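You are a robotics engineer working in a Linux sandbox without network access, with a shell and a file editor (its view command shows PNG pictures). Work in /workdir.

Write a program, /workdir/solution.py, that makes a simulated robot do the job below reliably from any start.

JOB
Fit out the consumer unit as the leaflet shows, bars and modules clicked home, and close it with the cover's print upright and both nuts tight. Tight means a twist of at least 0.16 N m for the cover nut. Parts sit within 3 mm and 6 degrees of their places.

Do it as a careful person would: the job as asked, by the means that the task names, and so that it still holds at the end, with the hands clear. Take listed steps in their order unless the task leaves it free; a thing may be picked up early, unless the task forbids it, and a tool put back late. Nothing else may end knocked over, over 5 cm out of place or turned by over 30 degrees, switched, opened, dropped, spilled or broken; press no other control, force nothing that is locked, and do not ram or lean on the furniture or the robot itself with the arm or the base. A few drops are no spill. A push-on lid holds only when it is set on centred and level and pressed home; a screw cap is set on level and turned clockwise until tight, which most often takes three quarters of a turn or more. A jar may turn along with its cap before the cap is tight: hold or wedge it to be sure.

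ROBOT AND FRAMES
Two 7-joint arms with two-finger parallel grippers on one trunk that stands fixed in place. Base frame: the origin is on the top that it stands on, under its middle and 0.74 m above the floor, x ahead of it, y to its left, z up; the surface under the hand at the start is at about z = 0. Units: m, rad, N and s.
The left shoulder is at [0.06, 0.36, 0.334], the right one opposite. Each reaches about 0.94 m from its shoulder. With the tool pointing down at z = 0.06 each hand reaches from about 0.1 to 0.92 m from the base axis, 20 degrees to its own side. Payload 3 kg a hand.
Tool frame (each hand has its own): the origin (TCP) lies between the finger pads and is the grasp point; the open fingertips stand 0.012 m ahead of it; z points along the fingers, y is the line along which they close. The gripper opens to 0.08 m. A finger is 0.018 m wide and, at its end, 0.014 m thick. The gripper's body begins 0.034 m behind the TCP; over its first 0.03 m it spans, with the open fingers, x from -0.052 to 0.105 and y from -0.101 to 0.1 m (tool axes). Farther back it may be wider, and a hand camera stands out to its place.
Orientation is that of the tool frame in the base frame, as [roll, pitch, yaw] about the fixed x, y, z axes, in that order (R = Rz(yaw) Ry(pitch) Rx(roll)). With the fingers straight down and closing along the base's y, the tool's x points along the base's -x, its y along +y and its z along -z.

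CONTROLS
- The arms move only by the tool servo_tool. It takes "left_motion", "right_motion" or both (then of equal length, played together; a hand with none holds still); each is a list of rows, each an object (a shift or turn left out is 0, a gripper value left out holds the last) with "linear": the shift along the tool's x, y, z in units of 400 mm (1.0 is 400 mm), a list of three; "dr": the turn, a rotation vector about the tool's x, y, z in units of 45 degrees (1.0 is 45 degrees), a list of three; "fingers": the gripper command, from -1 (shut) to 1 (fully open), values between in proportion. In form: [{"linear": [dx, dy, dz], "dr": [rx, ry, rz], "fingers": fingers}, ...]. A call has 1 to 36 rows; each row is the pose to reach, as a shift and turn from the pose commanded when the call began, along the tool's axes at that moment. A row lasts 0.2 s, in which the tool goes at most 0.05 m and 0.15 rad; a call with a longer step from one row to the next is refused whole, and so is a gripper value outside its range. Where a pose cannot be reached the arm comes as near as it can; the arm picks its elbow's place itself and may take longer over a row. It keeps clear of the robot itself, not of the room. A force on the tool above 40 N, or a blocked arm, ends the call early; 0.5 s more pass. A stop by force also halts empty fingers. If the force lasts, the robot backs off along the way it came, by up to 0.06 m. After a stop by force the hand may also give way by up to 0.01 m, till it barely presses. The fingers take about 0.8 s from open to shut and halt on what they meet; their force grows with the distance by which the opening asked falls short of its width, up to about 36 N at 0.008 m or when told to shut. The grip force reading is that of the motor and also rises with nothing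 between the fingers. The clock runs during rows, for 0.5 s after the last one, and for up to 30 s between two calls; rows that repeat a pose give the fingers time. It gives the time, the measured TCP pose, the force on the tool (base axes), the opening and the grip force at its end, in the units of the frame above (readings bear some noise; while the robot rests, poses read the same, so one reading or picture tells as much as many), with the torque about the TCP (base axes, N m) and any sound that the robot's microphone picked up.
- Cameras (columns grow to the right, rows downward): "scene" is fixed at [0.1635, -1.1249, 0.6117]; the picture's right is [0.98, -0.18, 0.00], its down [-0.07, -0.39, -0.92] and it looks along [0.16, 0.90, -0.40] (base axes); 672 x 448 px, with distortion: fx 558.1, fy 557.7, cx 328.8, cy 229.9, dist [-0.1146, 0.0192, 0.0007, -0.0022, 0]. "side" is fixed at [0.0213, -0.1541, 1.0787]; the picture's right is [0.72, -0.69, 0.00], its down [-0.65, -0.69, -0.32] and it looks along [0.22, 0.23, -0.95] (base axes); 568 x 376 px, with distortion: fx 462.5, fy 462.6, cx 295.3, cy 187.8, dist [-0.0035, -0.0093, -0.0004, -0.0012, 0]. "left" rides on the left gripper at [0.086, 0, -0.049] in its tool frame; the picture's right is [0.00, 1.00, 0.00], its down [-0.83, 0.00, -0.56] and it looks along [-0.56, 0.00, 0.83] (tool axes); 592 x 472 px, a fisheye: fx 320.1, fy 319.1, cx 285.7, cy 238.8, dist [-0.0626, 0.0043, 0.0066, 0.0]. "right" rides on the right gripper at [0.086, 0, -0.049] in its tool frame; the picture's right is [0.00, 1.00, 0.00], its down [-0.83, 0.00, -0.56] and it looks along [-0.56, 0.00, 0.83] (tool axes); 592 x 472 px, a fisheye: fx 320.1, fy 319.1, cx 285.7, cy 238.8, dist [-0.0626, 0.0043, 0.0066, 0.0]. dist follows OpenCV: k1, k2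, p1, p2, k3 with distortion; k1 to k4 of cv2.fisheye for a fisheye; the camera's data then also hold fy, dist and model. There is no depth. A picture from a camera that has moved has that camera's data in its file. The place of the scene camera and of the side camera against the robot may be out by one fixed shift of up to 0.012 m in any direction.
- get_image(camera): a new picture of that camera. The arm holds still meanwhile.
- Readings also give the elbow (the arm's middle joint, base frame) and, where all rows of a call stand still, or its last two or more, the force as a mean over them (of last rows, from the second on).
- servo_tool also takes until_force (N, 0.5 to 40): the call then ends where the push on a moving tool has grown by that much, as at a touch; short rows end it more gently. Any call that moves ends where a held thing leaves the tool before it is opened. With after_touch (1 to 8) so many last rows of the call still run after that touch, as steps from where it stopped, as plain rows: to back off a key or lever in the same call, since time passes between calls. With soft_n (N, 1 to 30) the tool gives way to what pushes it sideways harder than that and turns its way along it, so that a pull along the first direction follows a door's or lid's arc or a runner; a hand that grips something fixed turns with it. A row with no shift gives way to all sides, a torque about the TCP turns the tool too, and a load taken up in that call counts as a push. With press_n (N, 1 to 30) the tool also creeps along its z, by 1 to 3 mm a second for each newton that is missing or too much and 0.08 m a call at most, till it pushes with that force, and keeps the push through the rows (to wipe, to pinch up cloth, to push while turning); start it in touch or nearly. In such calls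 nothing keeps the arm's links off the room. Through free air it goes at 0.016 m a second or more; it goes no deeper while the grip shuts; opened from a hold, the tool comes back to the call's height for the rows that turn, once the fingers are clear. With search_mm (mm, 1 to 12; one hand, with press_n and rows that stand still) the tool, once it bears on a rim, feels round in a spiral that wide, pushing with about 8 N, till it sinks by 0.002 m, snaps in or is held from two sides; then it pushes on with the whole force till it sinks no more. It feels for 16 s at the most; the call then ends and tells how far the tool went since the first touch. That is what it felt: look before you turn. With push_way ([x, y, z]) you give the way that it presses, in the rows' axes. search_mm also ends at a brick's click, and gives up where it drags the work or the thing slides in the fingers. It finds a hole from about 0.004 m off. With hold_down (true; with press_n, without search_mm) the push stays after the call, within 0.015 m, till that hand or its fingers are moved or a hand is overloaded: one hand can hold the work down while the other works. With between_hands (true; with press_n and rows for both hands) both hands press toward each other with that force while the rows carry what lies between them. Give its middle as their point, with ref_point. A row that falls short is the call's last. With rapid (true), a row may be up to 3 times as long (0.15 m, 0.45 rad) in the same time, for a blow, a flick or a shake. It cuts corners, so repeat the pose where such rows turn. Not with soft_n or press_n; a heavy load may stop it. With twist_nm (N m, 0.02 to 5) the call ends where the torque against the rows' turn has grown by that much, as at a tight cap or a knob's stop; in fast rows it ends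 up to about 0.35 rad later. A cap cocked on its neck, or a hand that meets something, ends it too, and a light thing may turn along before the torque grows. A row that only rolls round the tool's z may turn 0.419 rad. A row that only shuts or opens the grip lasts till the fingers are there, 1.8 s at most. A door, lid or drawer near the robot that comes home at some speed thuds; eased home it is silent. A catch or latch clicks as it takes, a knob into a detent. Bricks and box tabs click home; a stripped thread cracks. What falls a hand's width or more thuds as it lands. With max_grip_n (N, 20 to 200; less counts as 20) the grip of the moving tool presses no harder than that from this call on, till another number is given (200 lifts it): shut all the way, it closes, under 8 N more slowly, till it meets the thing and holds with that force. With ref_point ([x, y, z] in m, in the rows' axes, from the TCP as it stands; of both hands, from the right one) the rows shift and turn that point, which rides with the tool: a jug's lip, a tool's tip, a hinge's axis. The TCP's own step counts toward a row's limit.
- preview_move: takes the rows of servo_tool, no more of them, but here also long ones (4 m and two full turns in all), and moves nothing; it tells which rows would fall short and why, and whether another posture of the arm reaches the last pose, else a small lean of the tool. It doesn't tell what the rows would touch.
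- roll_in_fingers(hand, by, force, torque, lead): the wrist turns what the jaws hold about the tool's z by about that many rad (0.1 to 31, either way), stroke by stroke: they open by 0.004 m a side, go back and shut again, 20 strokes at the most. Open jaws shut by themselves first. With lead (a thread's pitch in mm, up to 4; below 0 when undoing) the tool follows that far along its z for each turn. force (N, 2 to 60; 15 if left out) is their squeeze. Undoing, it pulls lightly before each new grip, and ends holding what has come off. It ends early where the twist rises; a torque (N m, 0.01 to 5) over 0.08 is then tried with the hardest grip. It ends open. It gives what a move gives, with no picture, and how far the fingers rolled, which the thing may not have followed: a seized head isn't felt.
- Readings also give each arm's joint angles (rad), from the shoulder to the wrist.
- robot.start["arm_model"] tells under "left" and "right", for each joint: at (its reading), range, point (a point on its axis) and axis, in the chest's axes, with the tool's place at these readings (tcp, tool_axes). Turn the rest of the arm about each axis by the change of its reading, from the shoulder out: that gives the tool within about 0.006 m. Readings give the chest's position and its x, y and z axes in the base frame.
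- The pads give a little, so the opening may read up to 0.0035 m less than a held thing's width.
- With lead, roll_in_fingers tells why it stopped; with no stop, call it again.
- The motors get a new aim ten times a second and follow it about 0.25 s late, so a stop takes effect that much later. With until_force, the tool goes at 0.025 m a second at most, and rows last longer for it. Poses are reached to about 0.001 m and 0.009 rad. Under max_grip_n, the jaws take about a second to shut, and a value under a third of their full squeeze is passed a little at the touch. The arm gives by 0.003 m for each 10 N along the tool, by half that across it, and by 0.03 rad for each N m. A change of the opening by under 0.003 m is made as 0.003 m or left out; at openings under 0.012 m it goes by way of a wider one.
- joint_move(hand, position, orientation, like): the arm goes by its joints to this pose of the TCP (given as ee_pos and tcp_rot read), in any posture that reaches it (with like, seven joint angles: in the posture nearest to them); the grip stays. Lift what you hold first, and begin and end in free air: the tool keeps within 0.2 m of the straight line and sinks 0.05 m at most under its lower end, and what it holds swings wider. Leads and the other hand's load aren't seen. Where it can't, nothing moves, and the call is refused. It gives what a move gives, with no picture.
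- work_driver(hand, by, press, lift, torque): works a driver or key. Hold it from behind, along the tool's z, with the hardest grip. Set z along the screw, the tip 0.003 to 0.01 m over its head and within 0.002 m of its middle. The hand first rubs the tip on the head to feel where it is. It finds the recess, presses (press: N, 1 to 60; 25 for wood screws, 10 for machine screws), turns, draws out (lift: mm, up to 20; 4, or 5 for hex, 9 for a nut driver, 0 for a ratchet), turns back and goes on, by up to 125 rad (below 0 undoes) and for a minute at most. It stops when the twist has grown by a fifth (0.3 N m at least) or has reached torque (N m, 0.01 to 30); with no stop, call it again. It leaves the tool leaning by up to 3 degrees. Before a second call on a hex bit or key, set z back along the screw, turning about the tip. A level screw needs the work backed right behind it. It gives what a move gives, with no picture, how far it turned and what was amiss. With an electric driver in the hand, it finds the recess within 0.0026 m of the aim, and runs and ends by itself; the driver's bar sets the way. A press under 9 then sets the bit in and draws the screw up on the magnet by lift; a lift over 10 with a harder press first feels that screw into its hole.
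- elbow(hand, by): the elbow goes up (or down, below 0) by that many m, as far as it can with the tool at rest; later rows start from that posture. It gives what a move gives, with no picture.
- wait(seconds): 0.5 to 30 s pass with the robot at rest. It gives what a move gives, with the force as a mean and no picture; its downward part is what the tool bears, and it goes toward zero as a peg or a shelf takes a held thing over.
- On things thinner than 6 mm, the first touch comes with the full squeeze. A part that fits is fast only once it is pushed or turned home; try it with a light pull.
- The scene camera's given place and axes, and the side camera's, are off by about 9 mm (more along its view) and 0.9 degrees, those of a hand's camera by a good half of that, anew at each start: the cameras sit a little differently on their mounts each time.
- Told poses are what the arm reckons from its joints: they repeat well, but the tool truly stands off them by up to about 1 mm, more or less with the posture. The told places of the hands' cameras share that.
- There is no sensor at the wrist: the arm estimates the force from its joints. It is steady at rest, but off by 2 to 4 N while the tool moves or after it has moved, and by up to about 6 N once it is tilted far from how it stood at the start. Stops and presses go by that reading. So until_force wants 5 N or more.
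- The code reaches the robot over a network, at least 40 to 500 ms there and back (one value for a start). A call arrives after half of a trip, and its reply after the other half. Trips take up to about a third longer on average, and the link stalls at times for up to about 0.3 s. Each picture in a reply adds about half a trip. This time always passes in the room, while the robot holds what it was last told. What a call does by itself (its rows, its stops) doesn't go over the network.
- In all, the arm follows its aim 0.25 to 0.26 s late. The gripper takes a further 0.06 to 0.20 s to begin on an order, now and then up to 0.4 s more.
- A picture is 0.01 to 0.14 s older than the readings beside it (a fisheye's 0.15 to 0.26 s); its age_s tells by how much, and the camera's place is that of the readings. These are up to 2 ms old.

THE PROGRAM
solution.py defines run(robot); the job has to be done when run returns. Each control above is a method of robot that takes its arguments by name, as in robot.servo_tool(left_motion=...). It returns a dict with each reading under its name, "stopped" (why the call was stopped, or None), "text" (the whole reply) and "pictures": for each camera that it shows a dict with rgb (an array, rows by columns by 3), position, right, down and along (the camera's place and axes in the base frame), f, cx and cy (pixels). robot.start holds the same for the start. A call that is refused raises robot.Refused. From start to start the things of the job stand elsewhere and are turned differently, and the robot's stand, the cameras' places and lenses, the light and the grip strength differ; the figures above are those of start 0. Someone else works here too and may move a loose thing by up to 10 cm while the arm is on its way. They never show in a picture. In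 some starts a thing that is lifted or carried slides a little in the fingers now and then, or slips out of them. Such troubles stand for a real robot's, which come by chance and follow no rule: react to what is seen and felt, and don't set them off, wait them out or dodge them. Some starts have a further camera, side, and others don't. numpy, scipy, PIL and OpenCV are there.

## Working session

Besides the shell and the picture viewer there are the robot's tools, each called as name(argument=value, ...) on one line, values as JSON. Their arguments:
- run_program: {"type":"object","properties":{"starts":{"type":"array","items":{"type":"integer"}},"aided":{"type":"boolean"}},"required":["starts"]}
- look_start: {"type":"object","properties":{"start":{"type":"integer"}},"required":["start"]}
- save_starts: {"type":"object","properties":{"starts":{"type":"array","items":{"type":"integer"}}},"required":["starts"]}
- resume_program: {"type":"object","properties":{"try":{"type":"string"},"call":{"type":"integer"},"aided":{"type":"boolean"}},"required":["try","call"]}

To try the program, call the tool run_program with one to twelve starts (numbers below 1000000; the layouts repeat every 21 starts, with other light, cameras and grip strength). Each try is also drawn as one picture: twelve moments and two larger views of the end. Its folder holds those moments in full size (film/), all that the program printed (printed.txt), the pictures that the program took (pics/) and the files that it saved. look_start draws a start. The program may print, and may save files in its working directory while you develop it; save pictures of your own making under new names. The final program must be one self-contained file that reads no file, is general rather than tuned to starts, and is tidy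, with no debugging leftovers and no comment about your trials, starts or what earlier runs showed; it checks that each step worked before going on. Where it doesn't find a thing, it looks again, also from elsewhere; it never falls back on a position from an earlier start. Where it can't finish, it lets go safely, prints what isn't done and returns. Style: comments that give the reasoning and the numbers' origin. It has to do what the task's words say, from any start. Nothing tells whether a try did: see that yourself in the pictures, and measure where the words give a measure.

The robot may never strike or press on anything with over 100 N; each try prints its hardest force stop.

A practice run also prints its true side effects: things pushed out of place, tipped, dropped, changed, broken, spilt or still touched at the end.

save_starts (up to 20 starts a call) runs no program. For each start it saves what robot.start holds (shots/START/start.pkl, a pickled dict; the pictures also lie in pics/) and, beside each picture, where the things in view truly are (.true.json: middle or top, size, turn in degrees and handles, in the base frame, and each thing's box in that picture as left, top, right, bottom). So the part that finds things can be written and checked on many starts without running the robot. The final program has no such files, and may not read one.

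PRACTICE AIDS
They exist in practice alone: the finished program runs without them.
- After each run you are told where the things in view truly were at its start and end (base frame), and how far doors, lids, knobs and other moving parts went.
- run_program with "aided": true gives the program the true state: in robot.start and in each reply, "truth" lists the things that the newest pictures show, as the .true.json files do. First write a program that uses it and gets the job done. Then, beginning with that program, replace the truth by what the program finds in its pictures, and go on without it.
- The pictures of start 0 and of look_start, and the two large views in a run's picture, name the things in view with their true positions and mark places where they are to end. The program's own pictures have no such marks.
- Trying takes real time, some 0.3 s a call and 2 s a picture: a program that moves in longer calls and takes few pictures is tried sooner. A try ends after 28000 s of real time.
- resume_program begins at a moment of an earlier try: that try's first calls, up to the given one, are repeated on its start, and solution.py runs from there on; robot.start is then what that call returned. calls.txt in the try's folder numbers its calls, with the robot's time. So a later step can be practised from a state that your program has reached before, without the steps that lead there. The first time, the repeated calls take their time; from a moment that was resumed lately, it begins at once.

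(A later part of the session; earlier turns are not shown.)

```bash
cd /workdir; cat src/d_vision.py src/e_find.py src/e_search.py
```

```text
# ---------------------------------------------------------------- pictures

def tone(colour):
    """Brightness, red-green and blue-green as logarithms, so that shade shifts only the first, which counts less."""
    return (np.log(colour + 0.06) @ np.array([[0.16, 1, 0], [0.16, -1, -1], [0.16, 0, 1]])).astype(np.float32)


class View:
    """One fisheye picture with the camera's pose, and the hand that it shows."""

    def __init__(self, picture, tool, opening, mount, white):
        self.rgb = picture['rgb'].astype(np.float32)
        self.told = pose(picture['position'], np.array([picture['right'], picture['down'], picture['along']]).T)
        self.focal, self.centre = np.array([picture['f'], picture['fy']]), np.array([picture['cx'], picture['cy']])
        self.lens = np.r_[np.asarray(picture['dist'])[::-1], 1]
        self.tool, self.hand = tool, (hand_shape(opening), tool)
        self.correct(mount, white)
        pixels = np.dstack(np.meshgrid(np.arange(0, 592, 8), np.arange(0, 472, 8))).reshape(-1, 2) + 3.5
        clear = self.shows(pixels) & np.isinf(trace([self.hand], self, self.rays(pixels))[0])
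        clear = cv2.resize(clear.reshape(59, 74).astype(np.float32), self.rgb.shape[1::-1], interpolation=cv2.INTER_NEAREST)
        self.clear = cv2.erode(clear, np.ones((11, 11)))  # 1 where the picture shows the room, not the hand

    def correct(self, mount, white):
        self.T = self.told @ mount
        self.eye = self.T[:3, 3]
        self.image = (self.rgb / white).astype(np.float32)
        self.tones = tone(self.image)

    def project(self, points):
        p = (points - self.eye) @ self.T[:3, :3]
        off_axis = np.hypot(p[..., 0], p[..., 1]) + 1e-12
        angle = np.arctan2(off_axis, p[..., 2])
        return p[..., :2] * (angle * np.polyval(self.lens, angle ** 2) / off_axis)[..., None] * self.focal + self.centre

    def rays(self, pixels):
        xy = (pixels - self.centre) / self.focal
        bent = np.hypot(xy[:, 0], xy[:, 1]) + 1e-12
        angle = bent
        for _ in range(6):
            angle = bent / np.polyval(self.lens, angle ** 2)
        return np.c_[xy * (np.sin(angle) / bent)[:, None], np.cos(angle)] @ self.T[:3, :3].T

    def shows(self, pixels):
        """Inside the frame and inside the lens's circle (radius about 310 pixels)."""
        return (((pixels > 4) & (pixels < np.array(self.rgb.shape[1::-1]) - 5)).all(axis=-1)
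                & (np.linalg.norm(pixels - self.centre, axis=-1) < 300))


def sample(image, pixels):
    rows = pixels.reshape(-1, pixels.shape[-2], 2).astype(np.float32)
    values = cv2.remap(image, rows, None, cv2.INTER_LINEAR, borderMode=cv2.BORDER_REPLICATE)
    return values.reshape(pixels.shape[:-1] + image.shape[2:])


def trace(scene, view, rays):
    """Distance, paint and expected colour along a view's rays into a list of (shape, pose)."""
    depth, paint, facing_up = np.full(len(rays), np.inf), np.full(len(rays), PAINTS.index('hidden')), np.zeros((len(rays), 1))
    for shape, T in scene:
        near = np.flatnonzero(np.linalg.norm(np.cross(rays, T[:3, 3] - view.eye), axis=1) < shape.radius)
        d, p, normal = shape.cast(apply(inv(T), view.eye), rays[near] @ T[:3, :3])
        hit = d < depth[near]
        depth[near[hit]], paint[near[hit]], facing_up[near[hit]] = d[hit], p[hit], normal[hit] @ T[2:3, :3].T
    # Right under the hand, upward faces get less than half of the light.
    x, y, z = apply(inv(view.tool), view.eye + np.minimum(depth, 1)[:, None] * rays).T
    light = 1 - 0.55 * np.exp(-(x / 0.025) ** 2 - (y / 0.08) ** 2 - (z / 0.06) ** 2)
    return depth, paint, tone(COLOURS[paint] * np.where(facing_up > 0.6, light[:, None], SIDE_SHADE))


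class Edges:
    """The edge points of a shape that a view should show, each with the step in colour expected across it."""

    def __init__(self, view, shape, T, others):
        self.view = view
        eye = apply(inv(T), view.eye)
        points, ways = shape.outline(eye, max(2 * MM, np.linalg.norm(eye) / 60))
        pixels = view.project(apply(T, points))
        along = view.project(apply(T, points + ways * MM)) - pixels
        length = np.linalg.norm(along, axis=1)
        keep = view.shows(pixels) & (length > 0.25)
        points, pixels, across = points[keep], pixels[keep], (along[:, ::-1] * [1, -1] / (length[:, None] + 1e-9))[keep]
        probes = pixels + np.array([-2.2, -0.3, 0.3, 2.2])[:, None, None] * across
        scene = [(shape, T), view.hand, (TABLE, np.eye(4))] + others
        depth, paint, colour = (a.reshape((4, len(points)) + a.shape[1:])
                                for a in trace(scene, view, view.rays(probes.reshape(-1, 2))))
        step = colour[2] - colour[1]
        size = np.linalg.norm(step, axis=1)
        wide = np.linalg.norm(colour[3] - colour[0] - step, axis=1) < 0.5 * size
        bare = depth[1:3].min(axis=0) > np.linalg.norm(points - eye, axis=1) - 2 * MM
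        keep = bare & wide & (size > 0.17) & (paint != PAINTS.index('hidden')).all(axis=0)
        self.points, self.across, self.step, self.size = points[keep], across[keep], step[keep], size[keep]

    def likeness(self, seen):
        """0 to 1: how well steps in colour (edge points on the last axis but one) match the expected ones."""
        match = (seen * self.step).sum(axis=-1) / self.size
        cosine = match / (np.linalg.norm(seen, axis=-1) + 1e-6)
        return np.clip(match / (0.35 * self.size), 0, 1) * np.clip(2.5 * cosine - 0.75, 0, 1)

    def support(self, poses, reach=2.0):
        """For each pose, the share of the edges that the picture has within about `reach` pixels."""
        pixels = self.view.project(np.einsum('nij,kj->nki', poses[:, :3, :3], self.points) + poses[:, None, :3, 3])
        tones = cv2.GaussianBlur(self.view.tones, (0, 0), 0.4 * reach)
        return self.likeness(sample(tones, pixels + reach * self.across) - sample(tones, pixels - reach * self.across)).mean(axis=1)

    def offsets(self, T, reach):
        """How many pixels each edge lies off its predicted place, and how far to trust that."""
        steps = np.arange(-reach - 2.5, reach + 2.51, 0.5)
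        lines = self.view.project(apply(T, self.points)) + steps[:, None, None] * self.across
        profile = sum(sample(self.view.image, lines + k * self.across[:, ::-1] * [1, -1]) for k in (-1, 0, 1)) / 3
        slope = np.linalg.norm(gaussian_filter1d(profile, 1.8, axis=0, order=1, mode='nearest'), axis=-1)
        before, top, after = slope[3:-5], slope[4:-4], slope[5:-3]
        trust = (top > before) * (top >= after) * self.likeness(tone(profile[8:]) - tone(profile[:-8]))
        best = (trust * np.sqrt(top) * np.exp(-0.5 * (steps[4:-4, None] / reach) ** 2)).argmax(axis=0)
        before, top, after, trust = (a[best, np.arange(len(best))] for a in (before, top, after, trust))
        between = np.clip(0.5 * (before - after) / np.minimum(before - 2 * top + after, -1e-9), -1, 1)
        return steps[best + 4] + 0.5 * between, trust * np.clip(top / 0.06, 0, 1)


def fit(views, shape, T, others, spread, reaches=(5, 3, 2, 1.5), frame=None, start=None):
    """Move a shape's pose, from T or from `start`, till its edges lie on those in the views.

    `spread` is how far T may be off in shift and turn, in the axes of `frame` (the thing's own if left out).
    Returns the pose and the share of its edges found there.
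    """
    frame = T if frame is None else frame
    spread = np.asarray(spread, float)
    change = np.zeros(6) if start is None else untwist(inv(frame) @ start @ inv(T) @ frame) / spread

    def placed(v):
        return frame @ twist(v * spread) @ inv(frame) @ T

    for reach in reaches:
        edges = [e for e in (Edges(view, shape, placed(change), others) for view in views) if len(e.points)]
        if sum(len(e.points) for e in edges) < 8:
            return T, 0.0
        offset, trust = np.concatenate([e.offsets(placed(change), reach) for e in edges], axis=1)

        def positions(v):
            return np.concatenate([(e.view.project(apply(placed(v), e.points)) * e.across).sum(axis=1) for e in edges])

        slopes = (np.array([positions(change + 0.01 * d) for d in np.eye(6)]) - positions(change)).T / 0.01
        step = np.zeros(6)
        for scale in reach * np.array([1, 0.5, 0.35, 0.3, 0.3]):
            # Neighbouring points share their errors, so each counts as if it were good to 1.5 pixels.
            weight = trust / (1 + ((offset - slopes @ step) / scale) ** 2) ** 2 / 1.5 ** 2
            step = np.linalg.solve(slopes.T * weight @ slopes + np.eye(6), slopes.T * weight @ offset - change)
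        change = change + step
    T = placed(change)
    return T, np.average([e.support(T[None])[0] for e in edges], weights=[len(e.points) for e in edges])


def scan(views, shape, T, others, shifts, reach=3.0, frame=None):
    """The best of many changes (rows of shift and turn, in `frame`) to a pose, as a start for fit."""
    frame = T if frame is None else frame
    changes = np.tile(np.eye(4), (len(shifts), 1, 1))
    changes[:, :3, :3], changes[:, :3, 3] = Rotation.from_rotvec(shifts[:, 3:]).as_matrix(), shifts[:, :3]
    poses = frame @ changes @ (inv(frame) @ T)
    edges = [Edges(view, shape, T, others) for view in views]
    score = np.zeros(len(poses)) + sum(e.support(poses, reach) * len(e.points) for e in edges if len(e.points))
    return poses[(score * (1 - 0.05 * np.abs(shifts[:, :3]).sum(axis=1) / np.abs(shifts[:, :3]).max())).argmax()]


def grid(x=(0,), y=(0,), z=(0,), roll=(0,), pitch=(0,), yaw=(0,)):
    """All combinations of shifts (mm) and turns (degrees)."""
    return np.array(list(itertools.product(x, y, z, roll, pitch, yaw))) * ([MM] * 3 + [DEG] * 3)


# ---------------------------------------------------------------- finding things anywhere on the table

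SPOT = 2.5 * MM
TONE_SPREAD = np.array([0.18, 0.1, 0.13], np.float32)  # how far a tone strays between lights and cameras


def pattern(shape, rest):
    """A shape from above, as groups of points of one height and paint, and a ring of free air (paint None)."""
    corners = shape.wire(rest)[:, :3]
    low, high = corners.min(axis=0) - 6 * MM, corners.max(axis=0) + 6 * MM
    x, y = np.meshgrid(np.arange(low[0], high[0], MM), np.arange(low[1], high[1], MM))
    tops = np.c_[x.ravel(), y.ravel(), np.ones(x.size)]
    depth, paint, _ = shape.cast(apply(inv(rest), tops), np.tile(-rest[2, :3], (x.size, 1)))
    inside = np.isfinite(depth)
    level = np.round((1 - np.where(inside, depth, 1)) / (3 * MM))
    groups = {(z, p): inside & (level == z) & (paint == p) for z, p in set(zip(level[inside], paint[inside]))}
    apart = cv2.distanceTransform((~inside).reshape(x.shape).astype(np.uint8), cv2.DIST_L2, 3).ravel()
    groups[round(0.6 * level.max()), None] = (apart > 2.5) & (apart < 6)
    cores = {key: cv2.erode(g.reshape(x.shape).astype(np.uint8), np.ones((2, 2))).ravel() > 0 for key, g in groups.items()}
    return [(z * 3 * MM, p, tops[core, :2][::core.sum() // 1500 + 1]) for (z, p), core in cores.items() if core.sum() >= 12]


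class Plan:
    """Views merged on level planes: how much each spot at some height looks like a paint, or like free air."""

    def __init__(self, views, low, high):
        self.views, self.maps = views, {}
        self.spots = np.dstack(np.meshgrid(*(np.arange(a, b, SPOT) for a, b in zip(low, high))))

    def level(self, z):
        return np.dstack([self.spots, np.full(self.spots.shape[:2], z)])

    def map(self, z, paint):
        if (z, paint) not in self.maps:
            points, wood = self.level(z), tone(np.array(PAINT['wood']))
            wanted = wood if paint is None else tone(COLOURS[paint])
            spread = TONE_SPREAD + 0.2 * np.abs(wanted - wood)  # blur mixes in the surroundings
            total, weights, most = np.zeros((3,) + points.shape[:2])
            for view in self.views:
                pixels = view.project(points)
                clear = sample(view.clear, pixels) * (view.eye[2] > z + 0.02)
                like = clear / (1 + (((sample(view.tones, pixels) - wanted) / spread) ** 2).sum(axis=-1) / 6) ** 3
                # Near and steep views are the sharpest and the least hidden.
                weight = (view.eye[2] - z) ** 4 / ((points - view.eye) ** 2).sum(axis=-1) ** 4
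                total, weights, most = total + like * weight, weights + clear * weight, np.maximum(most, like)
            # Air is free if any view sees the table through it.
            self.maps[z, paint] = (most if paint is None else total / (weights + 1e-3)).astype(np.float32)
        return self.maps[z, paint]

    def outside(self, solids):
        points = self.level(0.005).reshape(-1, 3)
        inside = [(np.abs(apply(inv(T), points)) < half).all(axis=1) for T, half in solids]
        return ~np.any(inside, axis=0).reshape(self.spots.shape[:2])

    def candidates(self, shape, rest, taken):
        """Places outside the boxes `taken` for a shape that rests so, best first: (score from 0 to 1, pose)."""
        groups, yaws = pattern(shape, rest), np.arange(0, 360, 5) * DEG
        # A small mark tells as much about a thing's kind as a large plain face.
        weights = np.array([min(len(points), 200) ** 0.5 for *_, points in groups])
        reach = int(max(np.linalg.norm(points, axis=1).max() for *_, points in groups) / SPOT) + 1
        bins = (np.arange(-reach, reach + 2) - 0.5) * SPOT
        scores = np.zeros(yaws.shape + self.spots.shape[:2], np.float32)
        for score, R in zip(scores, turn(2, yaws)[:, :2, :2]):
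            for (z, paint, points), weight in zip(groups, weights / weights.sum()):
                kernel = np.histogram2d(*(R @ points.T)[::-1], bins)[0]
                score += weight * np.log(cv2.filter2D(self.map(z, paint), -1, kernel / kernel.sum()) + 0.05)
        scores = np.exp(scores) * self.outside(taken)
        while scores.max() > 0:
            k, row, column = np.unravel_index(scores.argmax(), scores.shape)
            yield scores[k, row, column], flat(*self.spots[row, column], yaws[k]) @ rest
            alike = np.abs(wrap(yaws - yaws[k])) < 150 * DEG  # turned end for end, it is another candidate
            scores[alike, max(row - 7, 0):row + 8, max(column - 7, 0):column + 8] = 0


# ---------------------------------------------------------------- finding a thing however it has fallen

LOOSE_SPREAD = np.array([0.27, 0.11, 0.14], np.float32)  # as TONE_SPREAD, with room for shadows and slanted faces
OCTANTS = np.array(list(itertools.product((-1, 1), repeat=3)))
# The six ways to lie on a face, as rotations; the first is upright.
FACES = np.array([turn(0, 0), turn(1, 90 * DEG), turn(1, -90 * DEG), turn(0, 90 * DEG), turn(0, -90 * DEG), turn(0, np.pi)])


def resemblance(tones, wanted):
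    return 1 / (1 + (((tones - wanted) / LOOSE_SPREAD) ** 2).sum(axis=-1) / 6) ** 3


class Window:
    """A straightened part of a view, `half` to each side of a place, as evidence of what the known scene leaves out."""

    def __init__(self, view, scene, middle, half, pixel):
        self.eye, distance = view.eye, np.linalg.norm(middle - view.eye)
        along = (middle - view.eye) / distance
        self.axes = Rotation.align_vectors([along], [UP])[0].as_matrix()
        self.focal, self.centre, self.pixel = distance / pixel, int(half / pixel), pixel
        u, v = np.meshgrid(*[np.arange(-self.centre, self.centre + 1) / self.focal] * 2)
        rays = np.dstack([u, v, np.ones(u.shape)]) @ self.axes.T
        rays /= np.linalg.norm(rays, axis=-1, keepdims=True)
        depth, paint, expected = trace(scene + [(TABLE, np.eye(4))], view, rays.reshape(-1, 3))
        pixels = view.project(view.eye + rays)
        self.depth = (depth.reshape(u.shape) * (rays @ along)).astype(np.float32)
        self.valid = (sample(view.clear, pixels) * view.shows(pixels) * (paint.reshape(u.shape) != PAINTS.index('hidden'))).astype(np.float32)
        image = sample(view.image, pixels)
        self.tones = tone(image)
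        # Thin lines that differ from the known scene are only its edges, a little out of place.
        self.known = cv2.morphologyEx(resemblance(self.tones, expected.reshape(image.shape)), cv2.MORPH_CLOSE, np.ones((3, 3)))
        logs = cv2.GaussianBlur(np.log(image + 0.06), (0, 0), 0.7)
        gx, gy = (cv2.Sobel(logs, -1, *way, scale=1 / 8) for way in ((1, 0), (0, 1)))
        # An edge's direction as a doubled angle, so that it does not matter which side is the brighter.
        self.grain = np.dstack([(gy * gy - gx * gx).sum(-1), -2 * (gx * gy).sum(-1)]) / ((gx * gx + gy * gy).sum(-1)[..., None] + 0.005)
        self.cache = {}

    def pixels(self, points):
        """Pixels of points given in the window's axes, from its eye."""
        return points[..., :2] * (self.focal / points[..., 2:]) + self.centre

    def gain(self, paint, blur):
        """Up to 1 where a paint explains the picture and the known scene does not; down to -1 for the reverse."""
        if (paint, blur) not in self.cache:
            gain = resemblance(self.tones, tone(0.8 * COLOURS[paint])) - np.maximum(self.known, 0.25)
            self.cache[paint, blur] = cv2.GaussianBlur(gain * self.valid, (0, 0), blur / self.pixel)
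        return self.cache[paint, blur]

    def edges(self, blur):
        if blur not in self.cache:
            spread = cv2.GaussianBlur(self.grain * self.valid[..., None], (0, 0), blur / self.pixel)
            self.cache[blur] = np.dstack([spread * np.hypot(1, 0.7 * blur / self.pixel), self.depth])
        return self.cache[blur]


class Sketch:
    """A few dozen points of a shape's faces and edges, and from which octants each can be seen."""

    def __init__(self, shape):
        self.middle, size, dice = shape.centre, shape.size, np.random.default_rng(0)
        areas = np.tile(size.prod() / size, 2)
        normals = np.r_[np.eye(3), -np.eye(3)][dice.choice(6, 6000, p=areas / areas.sum())]
        self.normals = np.r_[normals, np.tile(UP, (50 * len(shape.low), 1))]
        starts = self.normals + np.r_[dice.uniform(shape.least, shape.most, (6000, 3)),
                                      dice.uniform(shape.low.repeat(50, axis=0), shape.high.repeat(50, axis=0))]
        depth, paints, _ = shape.cast(starts, -self.normals)
        groups = [np.flatnonzero(np.isfinite(depth) & (paints == p)) for p in np.unique(paints[np.isfinite(depth)])]
        # Small marks get more than their share of points; they tell a thing's kind and which way round it is.
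        groups = [g[:int(len(g) ** 0.5 * 0.9)] for g in groups if len(g) > 30]
        chosen, ends = np.concatenate(groups), np.cumsum([len(g) for g in groups])
        self.paints = [(paints[g[0]], slice(end - len(g), end)) for g, end in zip(groups, ends)]
        self.normals = self.normals[chosen]
        faces = starts[chosen] - depth[chosen, None] * self.normals
        edges, self.ways = shape.outline(self.middle + 1, size.max() / 6)
        inner = np.sort(np.abs(edges - self.middle) / size, axis=1)[:, 1]
        keep = np.argsort(dice.random(len(edges)) - 0.5 * inner)[:90]
        self.points, self.ways, self.count = np.r_[faces, edges[keep]] - self.middle, self.ways[keep], len(faces)
        self.visible = np.array([shape.cast(self.points + self.middle + o, -np.tile(o, (len(self.points), 1)) / 3 ** 0.5)[0] > 3 ** 0.5 - 2 * MM
                                 for o in OCTANTS], np.float32)

    def merit(self, windows, R, p, blur):
        """How well the windows bear out the shape at turns R with its middle at p; about 1.5 at best."""
        total, seen = np.zeros(len(R)), np.zeros(len(R))
        for window in windows:
            turned, place = (window.axes.T @ R).astype(np.float32), ((p - window.eye) @ window.axes).astype(np.float32)
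            points, ways = (np.tensordot(a.astype(np.float32), turned, (1, 2)) for a in (self.points, self.ways))
            points += place
            pixels = window.pixels(points)
            toward = -np.einsum('nij,ni->nj', turned, place) / np.linalg.norm(place, axis=1, keepdims=True)
            looks = sample(window.edges(blur), pixels)
            bare = self.visible[(toward > 0) @ [4, 2, 1]].T * (points[..., 2] < looks[..., 2] + 0.004)
            area = np.maximum(self.normals @ toward.T, 0) * bare[:self.count]
            gain = np.concatenate([sample(window.gain(paint, blur), pixels[part]) for paint, part in self.paints])
            du, dv = (ways[..., i] - ways[..., 2] * place[:, i] / place[:, 2] for i in (0, 1))
            along = (looks[self.count:, :, 0] * (du * du - dv * dv) + looks[self.count:, :, 1] * 2 * du * dv) / (du * du + dv * dv + 0.05)
            total += (area * gain).sum(axis=0) / (0.25 * self.count) * 0.7
            total += (np.minimum(along, 0.8) * bare[self.count:]).sum(axis=0) / (0.6 * len(self.ways))
        return total / len(windows)


class Ground:
    """The known scene's height above each spot of an area, and how much each spot looks covered by something unknown."""

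    def __init__(self, scene, low, high):
        self.low, spots = np.array(low), np.dstack(np.meshgrid(*(np.arange(a, b, SPOT) for a, b in zip(low, high))))
        tops = np.dstack([spots, np.ones(spots.shape[:2])]).reshape(-1, 3)
        depth = np.ones(len(tops))
        for shape, T in scene:
            near = np.linalg.norm(tops[:, :2] - T[:2, 3], axis=1) < shape.radius
            if near.any() and T[2, 2] > 0.99:  # under what leans there may be room
                depth[near] = np.minimum(depth[near], shape.cast(apply(inv(T), tops[near]), np.tile(-T[2, :3], (near.sum(), 1)))[0])
        self.height = (1 - depth).reshape(spots.shape[:2]).astype(np.float32)
        self.points = np.dstack([spots, self.height + 0.007])

    def covered(self, windows, paints):
        total, weights = np.zeros((2,) + self.height.shape)
        for window in windows:
            points = (self.points - window.eye) @ window.axes
            pixels = window.pixels(points)
            inside = (np.abs(pixels - window.centre) < window.centre).all(axis=-1) & (points[..., 2] > 0)
            seen = inside * sample(window.valid, pixels) * (points[..., 2] < sample(window.depth, pixels))
            total += seen * np.max([sample(window.gain(paint, 2 * MM), pixels) for paint in paints], axis=0)
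            weights += seen
        return total / (weights + 0.5)

    def lowest(self, sketch, R, p):
        """The height of a shape's middle at which it comes to rest on the known scene."""
        points = np.tensordot(sketch.points.astype(np.float32), R.astype(np.float32), (1, 2))
        return (sample(self.height, (points[..., :2] + (p[:, :2] - self.low).astype(np.float32)) / SPOT) - points[..., 2]).max(axis=0)


def guesses(sketch, windows, ground, odds, face):
    """Poses in which a shape that lies more or less on one face explains the windows. Thousands are dropped at random
    on the spots, by their `odds`, and the best are bred on with ever smaller changes."""
    dice, count, brood = np.random.default_rng(0), 12000, 1
    size = np.linalg.norm(sketch.points, axis=1).max()
    slant = Rotation.from_rotvec(dice.normal(size=(count, 3)) * dice.choice([0.02, 0.2, 0.5], (count, 1)))
    R = turn(2, dice.uniform(0, 2 * np.pi, count)) @ slant.as_matrix() @ face
    p = ground.points.reshape(-1, 3)[dice.choice(odds.size, count, p=odds.ravel() / odds.sum())] + dice.normal(size=(count, 3)) * size / 8
    p[:, 2] = ground.lowest(sketch, R, p) + 0.02 * (dice.random(count) < 0.2)  # some may lie on another unknown thing
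    for keep, young, step in ((250, 12, 4), (120, 16, 3), (80, 20, 3), (50, 30, 2), (25, 40, 1.5), (12, 60, 1), (6, 80, 0.7), (3, 1, 0.7)):
        step *= MM * np.clip(size / 0.055, 0.45, 2.5)
        merit = sketch.merit(windows, R, p, max(step, 0.6 * MM))
        # Each family keeps only its best, so that one good guess does not crowd out a better one that is not yet ripe.
        best = merit.reshape(-1, brood).argmax(axis=1) + np.arange(0, len(R), brood)
        best, brood = best[np.argsort(-merit[best])[:keep]], young
        change = dice.normal(size=(keep, young, 6)) * step * dice.uniform(0.2, 1.2, (keep, young, 1))
        change[:, 0] = 0
        change = change.reshape(-1, 6)
        R = Rotation.from_rotvec(change[:, 3:] * 1.4 / size).as_matrix() @ np.repeat(R[best], young, axis=0)
        p = np.repeat(p[best], young, axis=0) + change[:, :3]
        p[:, 2] = np.maximum(p[:, 2], ground.lowest(sketch, R, p) - 2 * MM)
    return [(m, pose(middle - turned @ sketch.middle, turned)) for m, turned, middle in zip(merit[best], R, p)]


def best_pose(shape, views, windows, ground, scene, odds):
    """(worth, share of its edges seen, pose) for the pose in which a shape best explains what is unknown in some views."""
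    sketch, found = Sketch(shape), []

    def merit(T):
        return sketch.merit(windows, T[None, :3, :3], apply(T, shape.centre)[None], 0.7 * MM)[0]

    ranked = sorted((guess for face in FACES for guess in guesses(sketch, windows, ground, odds, face)), key=lambda g: -g[0])
    for _, T in (guess for guess in ranked if guess[0] > ranked[0][0] - 0.25):
        T = max(T, T @ flat(0, 0, np.pi), key=merit)
        T, support = fit(views, shape, T, scene, [0.003] * 3 + [0.08] * 3, (4, 3, 2, 1.5), T @ pose(shape.centre))
        found.append((merit(T) + support, support, T))
    return max(found, key=lambda f: f[0])
```

```bash
cd /workdir; cat src/f_arm.py src/g_cell.py
```

```text
# ---------------------------------------------------------------- moving an arm

PARKED = np.array([-1.4, -0.3, 0.0, 1.9, 0.0, 1.54, 0.0])  # high up and swung out to its own side
SELF_GAP = 0.027  # the robot itself refuses to come nearer than about 25 mm to its own body
ROOM_GAP = 0.012
WORLD = np.eye(4)


class Arm:
    def __init__(self, cell, side):
        self.cell, self.side, self.chain = cell, side, Chain(cell.robot.start, side)
        self.mount, self.white = np.eye(4), np.full(3, 150.0)
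        self.load = self.held = self.width = None  # the thing in the fingers, its pose in the tool frame, their opening
        self.note(cell.robot.start)
        self.aim = self.tool

    def note(self, reply):
        self.q = np.array(reply[self.side + '_joint angles'])
        self.tool = pose(reply[self.side + '_ee_pos'], Rotation.from_euler('xyz', reply[self.side + '_tcp_rot']).as_matrix())
        self.force = np.array(reply[self.side + '_ft_force'])
        self.torque = np.array(reply[self.side + '_ft_torque'])
        self.opening = reply[self.side + '_gripper_width']

    @property
    def other(self):
        return next(arm for arm in self.cell.arms if arm is not self)

    def look(self):
        """A picture at rest; the fisheye's pictures are up to 0.26 s old, so the arm first waits."""
        self.cell.call('wait', seconds=0.5)
        picture = self.cell.robot.get_image(camera=self.side)['pictures'][self.side]
        return View(picture, self.tool, self.opening, self.mount, self.white)

    # ----- planning

    def burden(self):
        fingers = balls(finger_balls(self.opening))
        return fingers if self.load is None else np.r_[fingers, self.load.shape.wire(self.held)]

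    def spare(self, q, extra, low=False, beside=None):
        """How much room each posture leaves beyond what it needs; `low` lets the hand go down among the things."""
        body = self.chain.body(q, extra)
        if beside is None:
            beside = PARKED if self.other.load is None else self.other.q
        neighbour = np.concatenate(self.other.chain.body(np.array([beside]), balls(finger_balls(OPEN))), axis=1)
        moving = np.concatenate(body[1:4] if low else body[1:], axis=1)
        return np.minimum.reduce([self.chain.own_gap(body) - SELF_GAP, 0.2 * (self.chain.slack(q) - 0.04),
                                  ball_gap(np.concatenate(body[1:], axis=1), neighbour) - SELF_GAP,
                                  box_gap(moving, self.cell.keep_out()) - ROOM_GAP])

    def ranked(self, T, extra, low=False):
        """The clear postures for a pose with their costs, best first: arm in one plane, room to spare."""
        q = self.chain.postures(T)
        if not len(q):
            return []
        spare = self.spare(q, extra, low)
        cost = 8 * (np.abs(q[:, 2]) + np.abs(q[:, 4])) + 3 * np.abs(q[:, 6]) + 800 * np.clip(0.02 - spare, 0, 1)
        cost += 15 * (np.abs(q[:, 4]) > np.pi / 2)  # a wrist turned over takes a wide swing to turn back
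        return [(cost[i], q[i]) for i in np.argsort(cost) if spare[i] > 0]

    def clear_along(self, q, poses, opening):
        """For each of some low poses in turn, whether the arm gets there from q with room to spare."""
        for T in poses:
            q = self.chain.follow(self.chain.follow(q, T), T)
            yield self.spare(q[None], balls(finger_balls(opening)), low=True)[0] > 0

    def route(self, goal):
        """Postures up to `goal` between which the joints can move straight, by trees grown from both ends."""
        def spare(q):
            return self.spare(q, self.burden(), beside=self.other.q)

        least = min(0, spare(np.array([self.q, goal])).min()) - 0.001

        def joined(a, b):
            line = np.linspace(a, b, int(np.abs(a - b).max() / 0.03) + 2)
            return spare(line[::6]).min() > least and spare(line).min() > least

        def length(path):
            return np.linalg.norm(np.diff(path, axis=0) * [2, 2, 2, 2, 1, 1, 0.5], axis=1).sum()

        if joined(self.q, goal):
            return [goal]
        dice, trees = np.random.default_rng(0), ([[self.q]], [[goal]])
        for scatter in np.linspace(0.15, 1.0, 12):
            vias = self.q + (goal - self.q) * dice.random((150, 1)) + dice.normal(size=(150, 7)) * scatter
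            vias = vias[spare(vias) > 0.005]
            for via in sorted(vias, key=lambda q: length([self.q, q, goal]))[:20]:
                links = [next((path + [via] for path in sorted(tree, key=lambda p: length(p + [via]))[:4]
                               if joined(path[-1], via)), None) for tree in trees]
                if all(links):
                    return links[0][1:] + links[1][-2::-1]
                for tree, link in zip(trees, links):
                    tree += [link] if link else []
        raise NoWay(f'the {self.side} arm has no clear way')

    # ----- moving

    def travel(self, goal):
        """Through free air to a posture. Legs that bow much, or that the robot refuses, are cut in two."""
        ahead = self.route(goal)
        while ahead:
            q = ahead[0]
            line = np.array([self.chain.tool(p)[:3, 3] for p in np.linspace(self.q, q, 9)])
            bow = np.linalg.norm(line - np.linspace(line[0], line[-1], 9), axis=1).max()
            if bow < 0.12 and line[:, 2].min() > line[[0, -1], 2].min() - 0.03 and self.swing(q):
                ahead.pop(0)
            elif np.abs(q - self.q).max() > 0.15:
                ahead.insert(0, (self.q + q) / 2)
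            else:
                raise NoWay(f'the {self.side} arm refuses to go on')

    def swing(self, q):
        T = self.chain.tool(q)
        try:
            self.cell.call('joint_move', hand=self.side, position=T[:3, 3].tolist(), like=q.tolist(),
                           orientation=Rotation.from_matrix(T[:3, :3]).as_euler('xyz').tolist())
        except Trouble:
            return False
        self.aim = T
        self.check_arrival(0.008)
        return True

    def check_arrival(self, within):
        miss = untwist(inv(self.aim) @ self.tool)
        if self.cell.stopped or np.linalg.norm(miss[:3]) > within or np.linalg.norm(miss[3:]) > 0.05:
            self.aim = self.tool
            raise Trouble(self.cell.stopped or f'the {self.side} hand did not get where it was sent')

    def travel_to(self, T):
        options = self.ranked(T, self.burden())
        if not options:
            raise Trouble(f'the {self.side} arm cannot reach a pose')
        self.travel(min(options, key=lambda o: o[0] + 3 * np.abs(o[1] - self.q).sum())[1])

    def park(self):
        if np.abs(self.q - PARKED).max() > 0.15:
            self.travel(PARKED)

    def take_over(self):
        """Only one arm works at a time; the other is parked well out of its way."""
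        self.other.park()

    def row(self, T, opening=None):
        change = untwist(inv(self.aim) @ T)
        row = {'linear': (change[:3] / 0.4).tolist(), 'dr': (change[3:] / (45 * DEG)).tolist()}
        return row if opening is None else {**row, 'fingers': float(np.clip(opening / 0.04 - 1, -1, 1))}

    def reaches(self, poses):
        reply = self.cell.robot.preview_move(**{self.side + '_motion': [self.row(T) for T in poses]})
        return 'fall short' not in reply['text']

    def play(self, poses, opening=None, **options):
        """One row for each pose, in calls of 36. Returns why the robot stopped on the way, or None."""
        for first in range(0, len(poses), 36):
            part = poses[first:first + 36]
            self.cell.call('servo_tool', **{self.side + '_motion': [self.row(T, opening) for T in part]}, **options)
            self.aim = self.tool if self.cell.stopped else part[-1]
            if self.cell.stopped:
                break
        return self.cell.stopped

    def go(self, T, step=0.02, turn_step=0.1, **options):
        """Straight to a pose, at most `step` a row."""
        change = untwist(inv(self.aim) @ T)
        count = int(max(np.linalg.norm(change[:3]) / step, np.linalg.norm(change[3:]) / turn_step)) + 1
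        return self.play([self.aim @ twist(change * i / count) for i in range(1, count + 1)], **options)

    def move(self, T, **options):
        """As go, where nothing should be in the way."""
        self.go(T, **options)
        self.check_arrival(0.003)

    def grip(self, opening, **options):
        self.go(self.aim, opening=opening, **options)


# ---------------------------------------------------------------- the work place

# How many times a thing that lies on each of the FACES must be turned over before it can be fitted. The jaws cannot
# span a bar or the comb lengthwise, so from their side these go by way of standing on end; the comb is taken from there.
TURNINGS = {**dict.fromkeys(MODULES + ['inlet', 'nut'], (0, 1, 1, 1, 1, 2)), **dict.fromkeys(BARS, (0, 1, 1, 2, 2, 2)),
            'comb': (0, 0, 0, 1, 1, 1), 'cover': (0, 9, 9, 9, 9, 9)}


def face_of(shape, T):
    """Which of the FACES a shape at T lies on, flat on the table or in the comb's holder; None if it leans or lies higher."""
    face = (FACES[:, 2] @ T[2, :3]).argmax()
    level = FACES[face, 2] @ T[2, :3] > np.cos(5 * DEG)
    return face if level and apply(T, shape.centre)[2] - np.abs(FACES[face, 2]) @ shape.size / 2 < 6.5 * MM else None


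class Thing:
    def __init__(self, kind, T):
        self.kind, self.shape, self.T = kind, SHAPES[kind], T
        self.seated, self.tries = kind == 'holder', 0

    @property
    def fallen(self):
        """The cover can be taken by its handles wherever it lies."""
        face = face_of(self.shape, self.T)
        return not self.seated and self.kind != 'cover' and (face is None or TURNINGS[self.kind][face] > 0)


class Cell:
    """The robot and what it knows of the things before it."""

    def __init__(self, robot):
        self.robot, self.stopped, self.heard = robot, None, ''
        self.arms = self.left, self.right = Arm(self, 'left'), Arm(self, 'right')
        self.unit, self.table, self.things, self.last_seen = None, None, [], []

    def call(self, control, **arguments):
        try:
            reply = getattr(self.robot, control)(**arguments)
        except self.robot.Refused as refusal:
            raise Trouble(f'{control} was refused: {refusal}')
        for arm in self.arms:
            arm.note(reply)
        self.stopped = reply['stopped']
        self.heard += str(reply.get('heard') or '')
        return reply

    def lose(self, thing):
        self.things.remove(thing)
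        self.last_seen.append(thing.T[:2, 3])

    def loose(self, kind=None):
        return [t for t in self.things if not t.seated and kind in (None, t.kind)]

    def note_table(self):
        """The table is convex, so it lies under everything between the things and the arms that stand on it."""
        feet = [shape.wire(T)[:, :2] for shape, T in self.scene()] + [arm.chain.shoulder[None, :2] for arm in self.arms]
        self.table = cv2.convexHull(np.concatenate(feet).astype(np.float32))

    def furniture(self):
        """Table, wall, the mast between the arms, the leaflet's stand, which leans back behind the unit, and the
        corners beyond the table's ends, where the room's posts stand. The unit is within 0.1 m of the middle."""
        fixed = [solid(WORLD, -300, 900, -900, 900, -100, 0), solid(WORLD, 750, 900, -900, 900, 0, 1500),
                 solid(WORLD, -200, 85, -55, 55, 0, 150), solid(WORLD, -400, 20, -45, 45, 0, 1500)]
        y, doubt = (0, 110) if self.unit is None else (self.unit[1, 3], 0)
        return fixed + [solid(pose((0.53, y, 0), turn(1, 34 * DEG)), 0, 200, -220 - doubt, 220 + doubt, -30, 345),
                        solid(pose((0, y, 0)), 590, 900, -1200, doubt - 610, 0, 1500),
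                        solid(pose((0, y, 0)), 590, 900, 610 - doubt, 1200, 0, 1500)]

    def keep_out(self):
        """What a travelling arm stays clear of: the furniture, the loose things' height, the unit with its cover."""
        solids = self.furniture() + [solid(WORLD, -300, 900, -900, 900, -100, 75)]
        return solids if self.unit is None else solids + [solid(self.unit, -150, 150, -95, 95, 0, 102)]

    def scene(self, without=None):
        """What the pictures should show, as (shape, pose)."""
        things = [(t.shape, t.T) for t in self.things if t is not without]
        return things if self.unit is None or without == 'unit' else things + [(SHAPES['unit'], self.unit)]

    def backdrop(self):
        """The scene, and as hidden what has no model: the leaflet, the mast and the arms' bases."""
        bases = [block('hidden', *arm.chain.shoulder[:2] / MM - (20, 0), 105, 105, 0, 330, True) for arm in self.arms]
        return self.scene() + [(Shape(bases), WORLD)] + [(Shape([block('hidden', 0, 0, *half[:2] / MM, -half[2] / MM, half[2] / MM)]), T)
                                                         for T, half in self.furniture()[1:5]]

    def solids(self, without=None):
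        return self.furniture() + [s for shape, T in self.scene(without) for s in shape.solids(T)]
```

```bash
cd /workdir; cat src/h_survey.py
```

```text
# ---------------------------------------------------------------- looking round

CAMERA, GAZE = np.array([0.086, 0, -0.049]), np.array([-0.56, 0, 0.83])  # in the tool frame, as the robot's data give them
AREA = (0.08, -0.70), (0.68, 0.70)  # the part of the table that the hands can work on
# Camera places for the left arm (mirrored for the right): each spot of AREA is seen from at least three.
LOOKOUTS = [(0.40, 0.10), (0.22, 0.08), (0.25, 0.27), (0.42, 0.30), (0.44, 0.50), (0.24, 0.50)]


def viewpoint(target, distance, yaw, lean):
    R = downward(yaw, lean)
    return pose(np.asarray(target) - R @ (CAMERA + distance * GAZE), R)


def look_from(arm, poses):
    """A view from the first of some poses that the arm can get to."""
    for T in poses:
        if arm.ranked(T, arm.burden()):
            arm.travel_to(T)
            return arm.look()
    raise NoWay(f'the {arm.side} arm cannot get to a place to look from')


def look_down(arm, x, y, height=0.33):
    """With the camera's side toward the arm's own base and leaning by 34 degrees, the camera looks straight down."""
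    inward = np.arctan2(arm.chain.shoulder[1] - y, arm.chain.shoulder[0] - x)
    return look_from(arm, (viewpoint((x, y, height + dz), 0, inward + swing * DEG, lean * DEG)
                           for dz in (0, 0.06) for lean in (30, 15, 45) for swing in (0, 45, -45)))


def find_unit(cell):
    """The strip and the pockets make the unit unmistakable. The least blue part of a view is wood: a first white."""
    for arm, x, y in ((cell.left, 0.34, 0.05), (cell.left, 0.34, 0.3), (cell.right, 0.34, -0.05), (cell.right, 0.34, -0.3)):
        arm.take_over()
        view = look_down(arm, x, y, 0.38)
        colours = view.rgb[view.clear > 0]
        blueness = colours[:, 2] / (colours[:, 0] + 1)
        arm.white = np.median(colours[blueness < np.percentile(blueness, 40)], axis=0) / PAINT['wood']
        view.correct(arm.mount, arm.white)
        T = next(Plan([view], (0.1, y - 0.35), (0.62, y + 0.35)).candidates(SHAPES['unit'], WORLD, cell.furniture()[2:4]))[1]
        T, support = fit([view], SHAPES['unit'], T, [], (0.008, 0.008, 0.008, 0.01, 0.01, 0.05), (7, 5, 3, 2))
        if support > 0.6:
            return flat(*T[:2, 3], yaw_of(T))
    raise Trouble('the consumer unit is nowhere to be seen')


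def floor_colour(view, unit):
    """The colour of the case's floor, in the free lanes on both sides of the rail."""
    points = np.array([(x, y, 15) for x in range(-110, 111, 5) for y in (-40, -35, -30, 30, 35, 40)]) * MM
    pixels = view.project(apply(unit, points))[None]
    return np.median(sample(view.rgb, pixels)[sample(view.clear, pixels) > 0], axis=0)


def calibrate(arm):
    """Find how the camera sits on the hand: the unit must come out level and in one place from every side."""
    cell, shape = arm.cell, SHAPES['unit']
    middle, yaw = apply(cell.unit, (0, 0, 0.02)), yaw_of(cell.unit)
    views = [look_from(arm, (viewpoint(middle, distance + far, yaw + (side + swing) * DEG, lean * DEG)
                             for far in (0, 0.04, 0.08) for swing in (0, 20, -20)))
             for side, distance, lean in ((0, 0.21, 0), (-45, 0.27, 30), (-90, 0.21, 5), (-135, 0.27, 30), (180, 0.21, 0))]
    for needed, span in ((2, 18), (3, 6), (4, 3)):
        steps = np.arange(-span, span + 1, 3)
        arm.white = np.median([floor_colour(view, cell.unit) for view in views], axis=0)
        sights = []
        for view in views:
            view.correct(arm.mount, arm.white)
            T = scan([view], shape, cell.unit, [], grid(steps, steps, steps[::2], yaw=(-1, 1)), 4)
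            T, support = fit([view], shape, T, [], [0.006] * 3 + [0.02] * 3, (7, 5, 3, 2, 1.5))
            if support > 0.7:
                sights.append((view.told, inv(view.T) @ T))
        if len(sights) < needed:
            raise Trouble(f'the {arm.side} camera does not see the unit well enough')

        def misses(v):
            # The arm's poses are good to about 0.5 mm and 0.004 rad; the mount is off by about 6 mm and 0.01 rad.
            off = [untwist(inv(cell.unit @ flat(*v[6:])) @ told @ twist(v[:6]) @ seen) for told, seen in sights]
            return np.r_[(np.array(off) / ([0.0005] * 3 + [0.004] * 3)).ravel(), v[:6] / ([0.006] * 3 + [0.01] * 3)]

        v = least_squares(misses, np.zeros(9), loss='soft_l1', x_scale=0.001).x
        arm.mount, cell.unit = twist(v[:6]), cell.unit @ flat(*v[6:])
    return views


def looks_down(arm, places, height=0.33):
    """Views from those of some places that the arm can get to."""
    views = []
    for x, y in places:
        with contextlib.suppress(NoWay):
            views.append(look_down(arm, x, y, height))
    return views


def sweep(arm, shift=0.0):
    return looks_down(arm, [(x + shift, (y + shift) * np.sign(arm.chain.shoulder[1])) for x, y in LOOKOUTS])


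WANTED = ['cover', 'neutral', 'earth'] + [colour for colour, _ in ROW] + ['comb', 'inlet', 'inlet', 'nut', 'nut']
ON_TABLE = (0.004, 0.004, 0.0007, 0.004, 0.004, 0.1)  # how far a thing that stands on the table may be off


def best_views(views, T, count=3):
    """The nearest views that show a place."""
    shown = [v for v in views if sample(v.clear, v.project(T[None, None, :3, 3]))[0, 0] > 0.5]
    return sorted(shown, key=lambda v: np.linalg.norm(v.eye - T[:3, 3]))[:count]


def refine(views, shape, T, others, span=4.5):
    """The exact pose of a thing on the table near T, and the share of its edges that the views have there."""
    frame, steps = pose(apply(T, shape.centre)), np.arange(-span, span + 0.1, 1.5)
    T = scan(views, shape, T, others, grid(steps, steps, yaw=range(-9, 10, 3)), 2.5, frame)
    return fit(views, shape, T, others, ON_TABLE, (3, 2, 1.5), pose(apply(T, shape.centre)))


def take_stock(cell, views, area=AREA):
    """Add to the known things those that are still missing and that the views show."""
    plan = Plan(views, *area)
    for kind in dict.fromkeys(WANTED):
        count = missing(cell).count(kind)
        shape, found = SHAPES[kind], []
        rest = pose((0, 0, 0.005)) if kind == 'comb' else WORLD
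        taken = cell.furniture()[1:] + [s.bounds(T) for s, T in cell.scene() if s is not SHAPES['holder']]
        for score, T in itertools.islice(plan.candidates(shape, rest, taken), 25 if count else 0):
            chosen = apart(found)[:count]
            if score < 0.4 or (len(chosen) == count and score < 0.88 * min(f[1] for f in chosen)):
                break
            T, support = refine(best_views(views, T), shape, T, cell.scene())
            if support > (0.5 if kind == 'nut' else 0.55) and all(np.linalg.norm((T - t.T)[:3, 3]) > 0.013 for t in cell.loose()):
                found.append((score * support, score, T))
        cell.things += [Thing(kind, T) for *_, T in apart(found)[:count]]


def apart(found):
    """Of findings (merit, ..., pose) for one place, only the best."""
    kept = []
    for finding in sorted(found, key=lambda f: -f[0]):
        if all(np.linalg.norm(finding[-1][:2, 3] - other[-1][:2, 3]) > 0.018 for other in kept):
            kept.append(finding)
    return kept


def missing(cell):
    return [kind for kind in dict.fromkeys(WANTED) for _ in range(WANTED.count(kind) - sum(t.kind == kind for t in cell.things))]


def survey(cell):
    cell.unit = find_unit(cell)
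    views = []
    for arm in cell.arms:
        arm.take_over()
        calibrate(arm)
        views += sweep(arm)
    take_stock(cell, views)
    cell.things += [Thing('holder', t.T) for t in cell.things if t.kind == 'comb']
    cell.note_table()


# ---------------------------------------------------------------- looking for what has gone

def check_things(cell, views):
    """Forget those loose things that the views should show and do not."""
    for thing in cell.loose():
        near, others = best_views(views, thing.T), cell.scene(without=thing)
        edges = [e for e in (Edges(view, thing.shape, thing.T, others) for view in near) if len(e.points) > 15]
        if len(edges) > 1 and max(e.support(thing.T[None])[0] for e in edges) < 0.7:
            T, support = refine(near, thing.shape, thing.T, others)
            debug(f'check {thing.kind} {support:.2f}', inv(thing.T) @ T)
            if support > 0.6:
                thing.T = T
            elif np.linalg.norm(near[0].eye[:2] - thing.T[:2, 3]) < 0.25:
                cell.things.remove(thing)


def paints_of(kinds):
    """The paints that cover most of some things."""
    return {p for shape in map(SHAPES.get, kinds) for p in shape.paint[shape.bulky & (shape.half.max(axis=1) > 0.2 * shape.size.max())]}


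def suspects(cell, views, area):
    """Where to look closer, as (middle, half width): at patches in the colour of what is missing, and, because grey
    on grey hardly shows from afar, at the unit."""
    windows = [Window(view, cell.backdrop(), view.eye * [1, 1, 0], 0.32, 2 * MM) for view in views]
    ground = Ground(cell.scene(), *area)
    covered = cv2.GaussianBlur(ground.covered(windows, paints_of(missing(cell))), (0, 0), 1.5)
    places = ground.points.reshape(-1, 3)
    beyond = np.array([-cv2.pointPolygonTest(cell.table, (x, y), True) for x, y in places[:, :2].tolist()])
    # Past the things' own places may lie the table's edge, and the floor is grey too.
    covered = covered.ravel() * np.clip(1.2 - 5 * beyond, 0.2, 1) * (np.abs(apply(inv(cell.unit), places)[:, :2]) > (0.14, 0.085)).any(axis=1)
    found = [(0.2, apply(cell.unit, (0, 0, 0.04)), 0.18)] * bool((ground.height > 0.012).any())
    while len(found) < 4 and covered.max() > 0.08:
        peak = places[covered.argmax()]
        near = np.linalg.norm(places - peak, axis=1) < 0.08
        found.append((covered.max(), np.average(places[near], axis=0, weights=np.maximum(covered[near], 0) ** 2), 0.1))
        covered[near] = 0
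    debug('suspects ' + ' '.join(f'{f[0]:.2f} {f[1].round(2)}' for f in found))
    return [f[1:] for f in sorted(found, key=lambda f: -f[0])]


def look_round(cell, middle, distance):
    """Slanted views of a place from all sides that the nearer arm can get to."""
    arm, views = cell.left if middle[1] > 0 else cell.right, []
    arm.take_over()
    for yaw in np.array([0, 70, 140, -140, -70]) * DEG:
        with contextlib.suppress(NoWay):
            views.append(look_from(arm, (viewpoint(middle, distance + far, yaw + swing * DEG, lean * DEG)
                                         for far in (0, 0.05) for lean in (0, 12) for swing in (0, 20, -20))))
    return views


def settled(views, thing, others):
    """A thing that lies nearly flat on the table lies exactly so."""
    shape, T = thing.shape, thing.T
    if thing.kind == 'nut':  # round, so its x may as well be level
        T = T @ flat(0, 0, -np.arctan2(T[2, 0], T[2, 1]))
    face = face_of(shape, T)
    if face is None:
        return T
    T = flat(*apply(T, shape.centre)[:2], yaw_of(T @ pose(R=FACES[face].T))) @ shape.resting(FACES[face])
    return fit(views, shape, T, others, ON_TABLE, (3, 2, 1.5), pose(apply(T, shape.centre)))[0]


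def examine(cell, views, middle, half):
    """Add the one missing thing that best explains close views of a place, in any pose. False if none does."""
    half += 0.12 * ('cover' in missing(cell))
    windows = [Window(view, cell.backdrop(), middle, half, max(MM, half / 150)) for view in views]
    ground, found = Ground(cell.scene(), middle[:2] - half, middle[:2] + half), []
    for kind in dict.fromkeys(missing(cell)):
        odds = np.maximum(ground.covered(windows, paints_of([kind])), 0) ** 2 + 0.01 * (ground.height > 0.012) + 1e-6
        worth, support, T = best_pose(SHAPES[kind], views, windows, ground, cell.scene(), odds)
        debug(f'examine {kind} {worth:.2f} {support:.2f} {apply(T, SHAPES[kind].centre).round(3)} {T[2, :3].round(2)}')
        if support > 0.6 and worth > 1:
            found.append((worth, Thing(kind, T)))
    if found:
        thing = max(found, key=lambda f: f[0])[1]
        thing.T = settled(views, thing, cell.scene())
        cell.things.append(thing)
    return bool(found)


def search(cell, views, area):
    check_things(cell, views)
    take_stock(cell, views, area)
    for middle, half in suspects(cell, views, area) if missing(cell) else ():
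        close = look_round(cell, middle, 0.14 + 0.8 * half + 0.1 * ('cover' in missing(cell)))
        check_things(cell, close)
        while len(close) > 1 and missing(cell) and examine(cell, close, middle, half):
            check_things(cell, close)
        if not missing(cell):
            return


def find_again(cell):
    """Look for what is missing: round the places where it was last seen, then all over the table from new places."""
    # On their sides the modules look alike, so only those that stand keep their names.
    for thing in [t for t in cell.things if t.fallen]:
        cell.lose(thing)
    while cell.last_seen and missing(cell):
        x, y = np.clip(cell.last_seen.pop(0), *AREA)
        arm = cell.left if y > 0 else cell.right
        arm.take_over()
        views = looks_down(arm, [(max(x + dx, 0.25), y + dy) for dx, dy in ((0.05, 0), (-0.03, 0.07), (-0.03, -0.07))], 0.3)
        search(cell, views, np.clip([(x - 0.2, y - 0.2), (x + 0.2, y + 0.2)], *AREA))
    cell.last_seen.clear()
    for shift in (0.03, -0.02):
        views = []
        for arm in cell.arms if missing(cell) else ():
            arm.take_over()
            views += sweep(arm, shift)
        if views:
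            search(cell, views, AREA)
```

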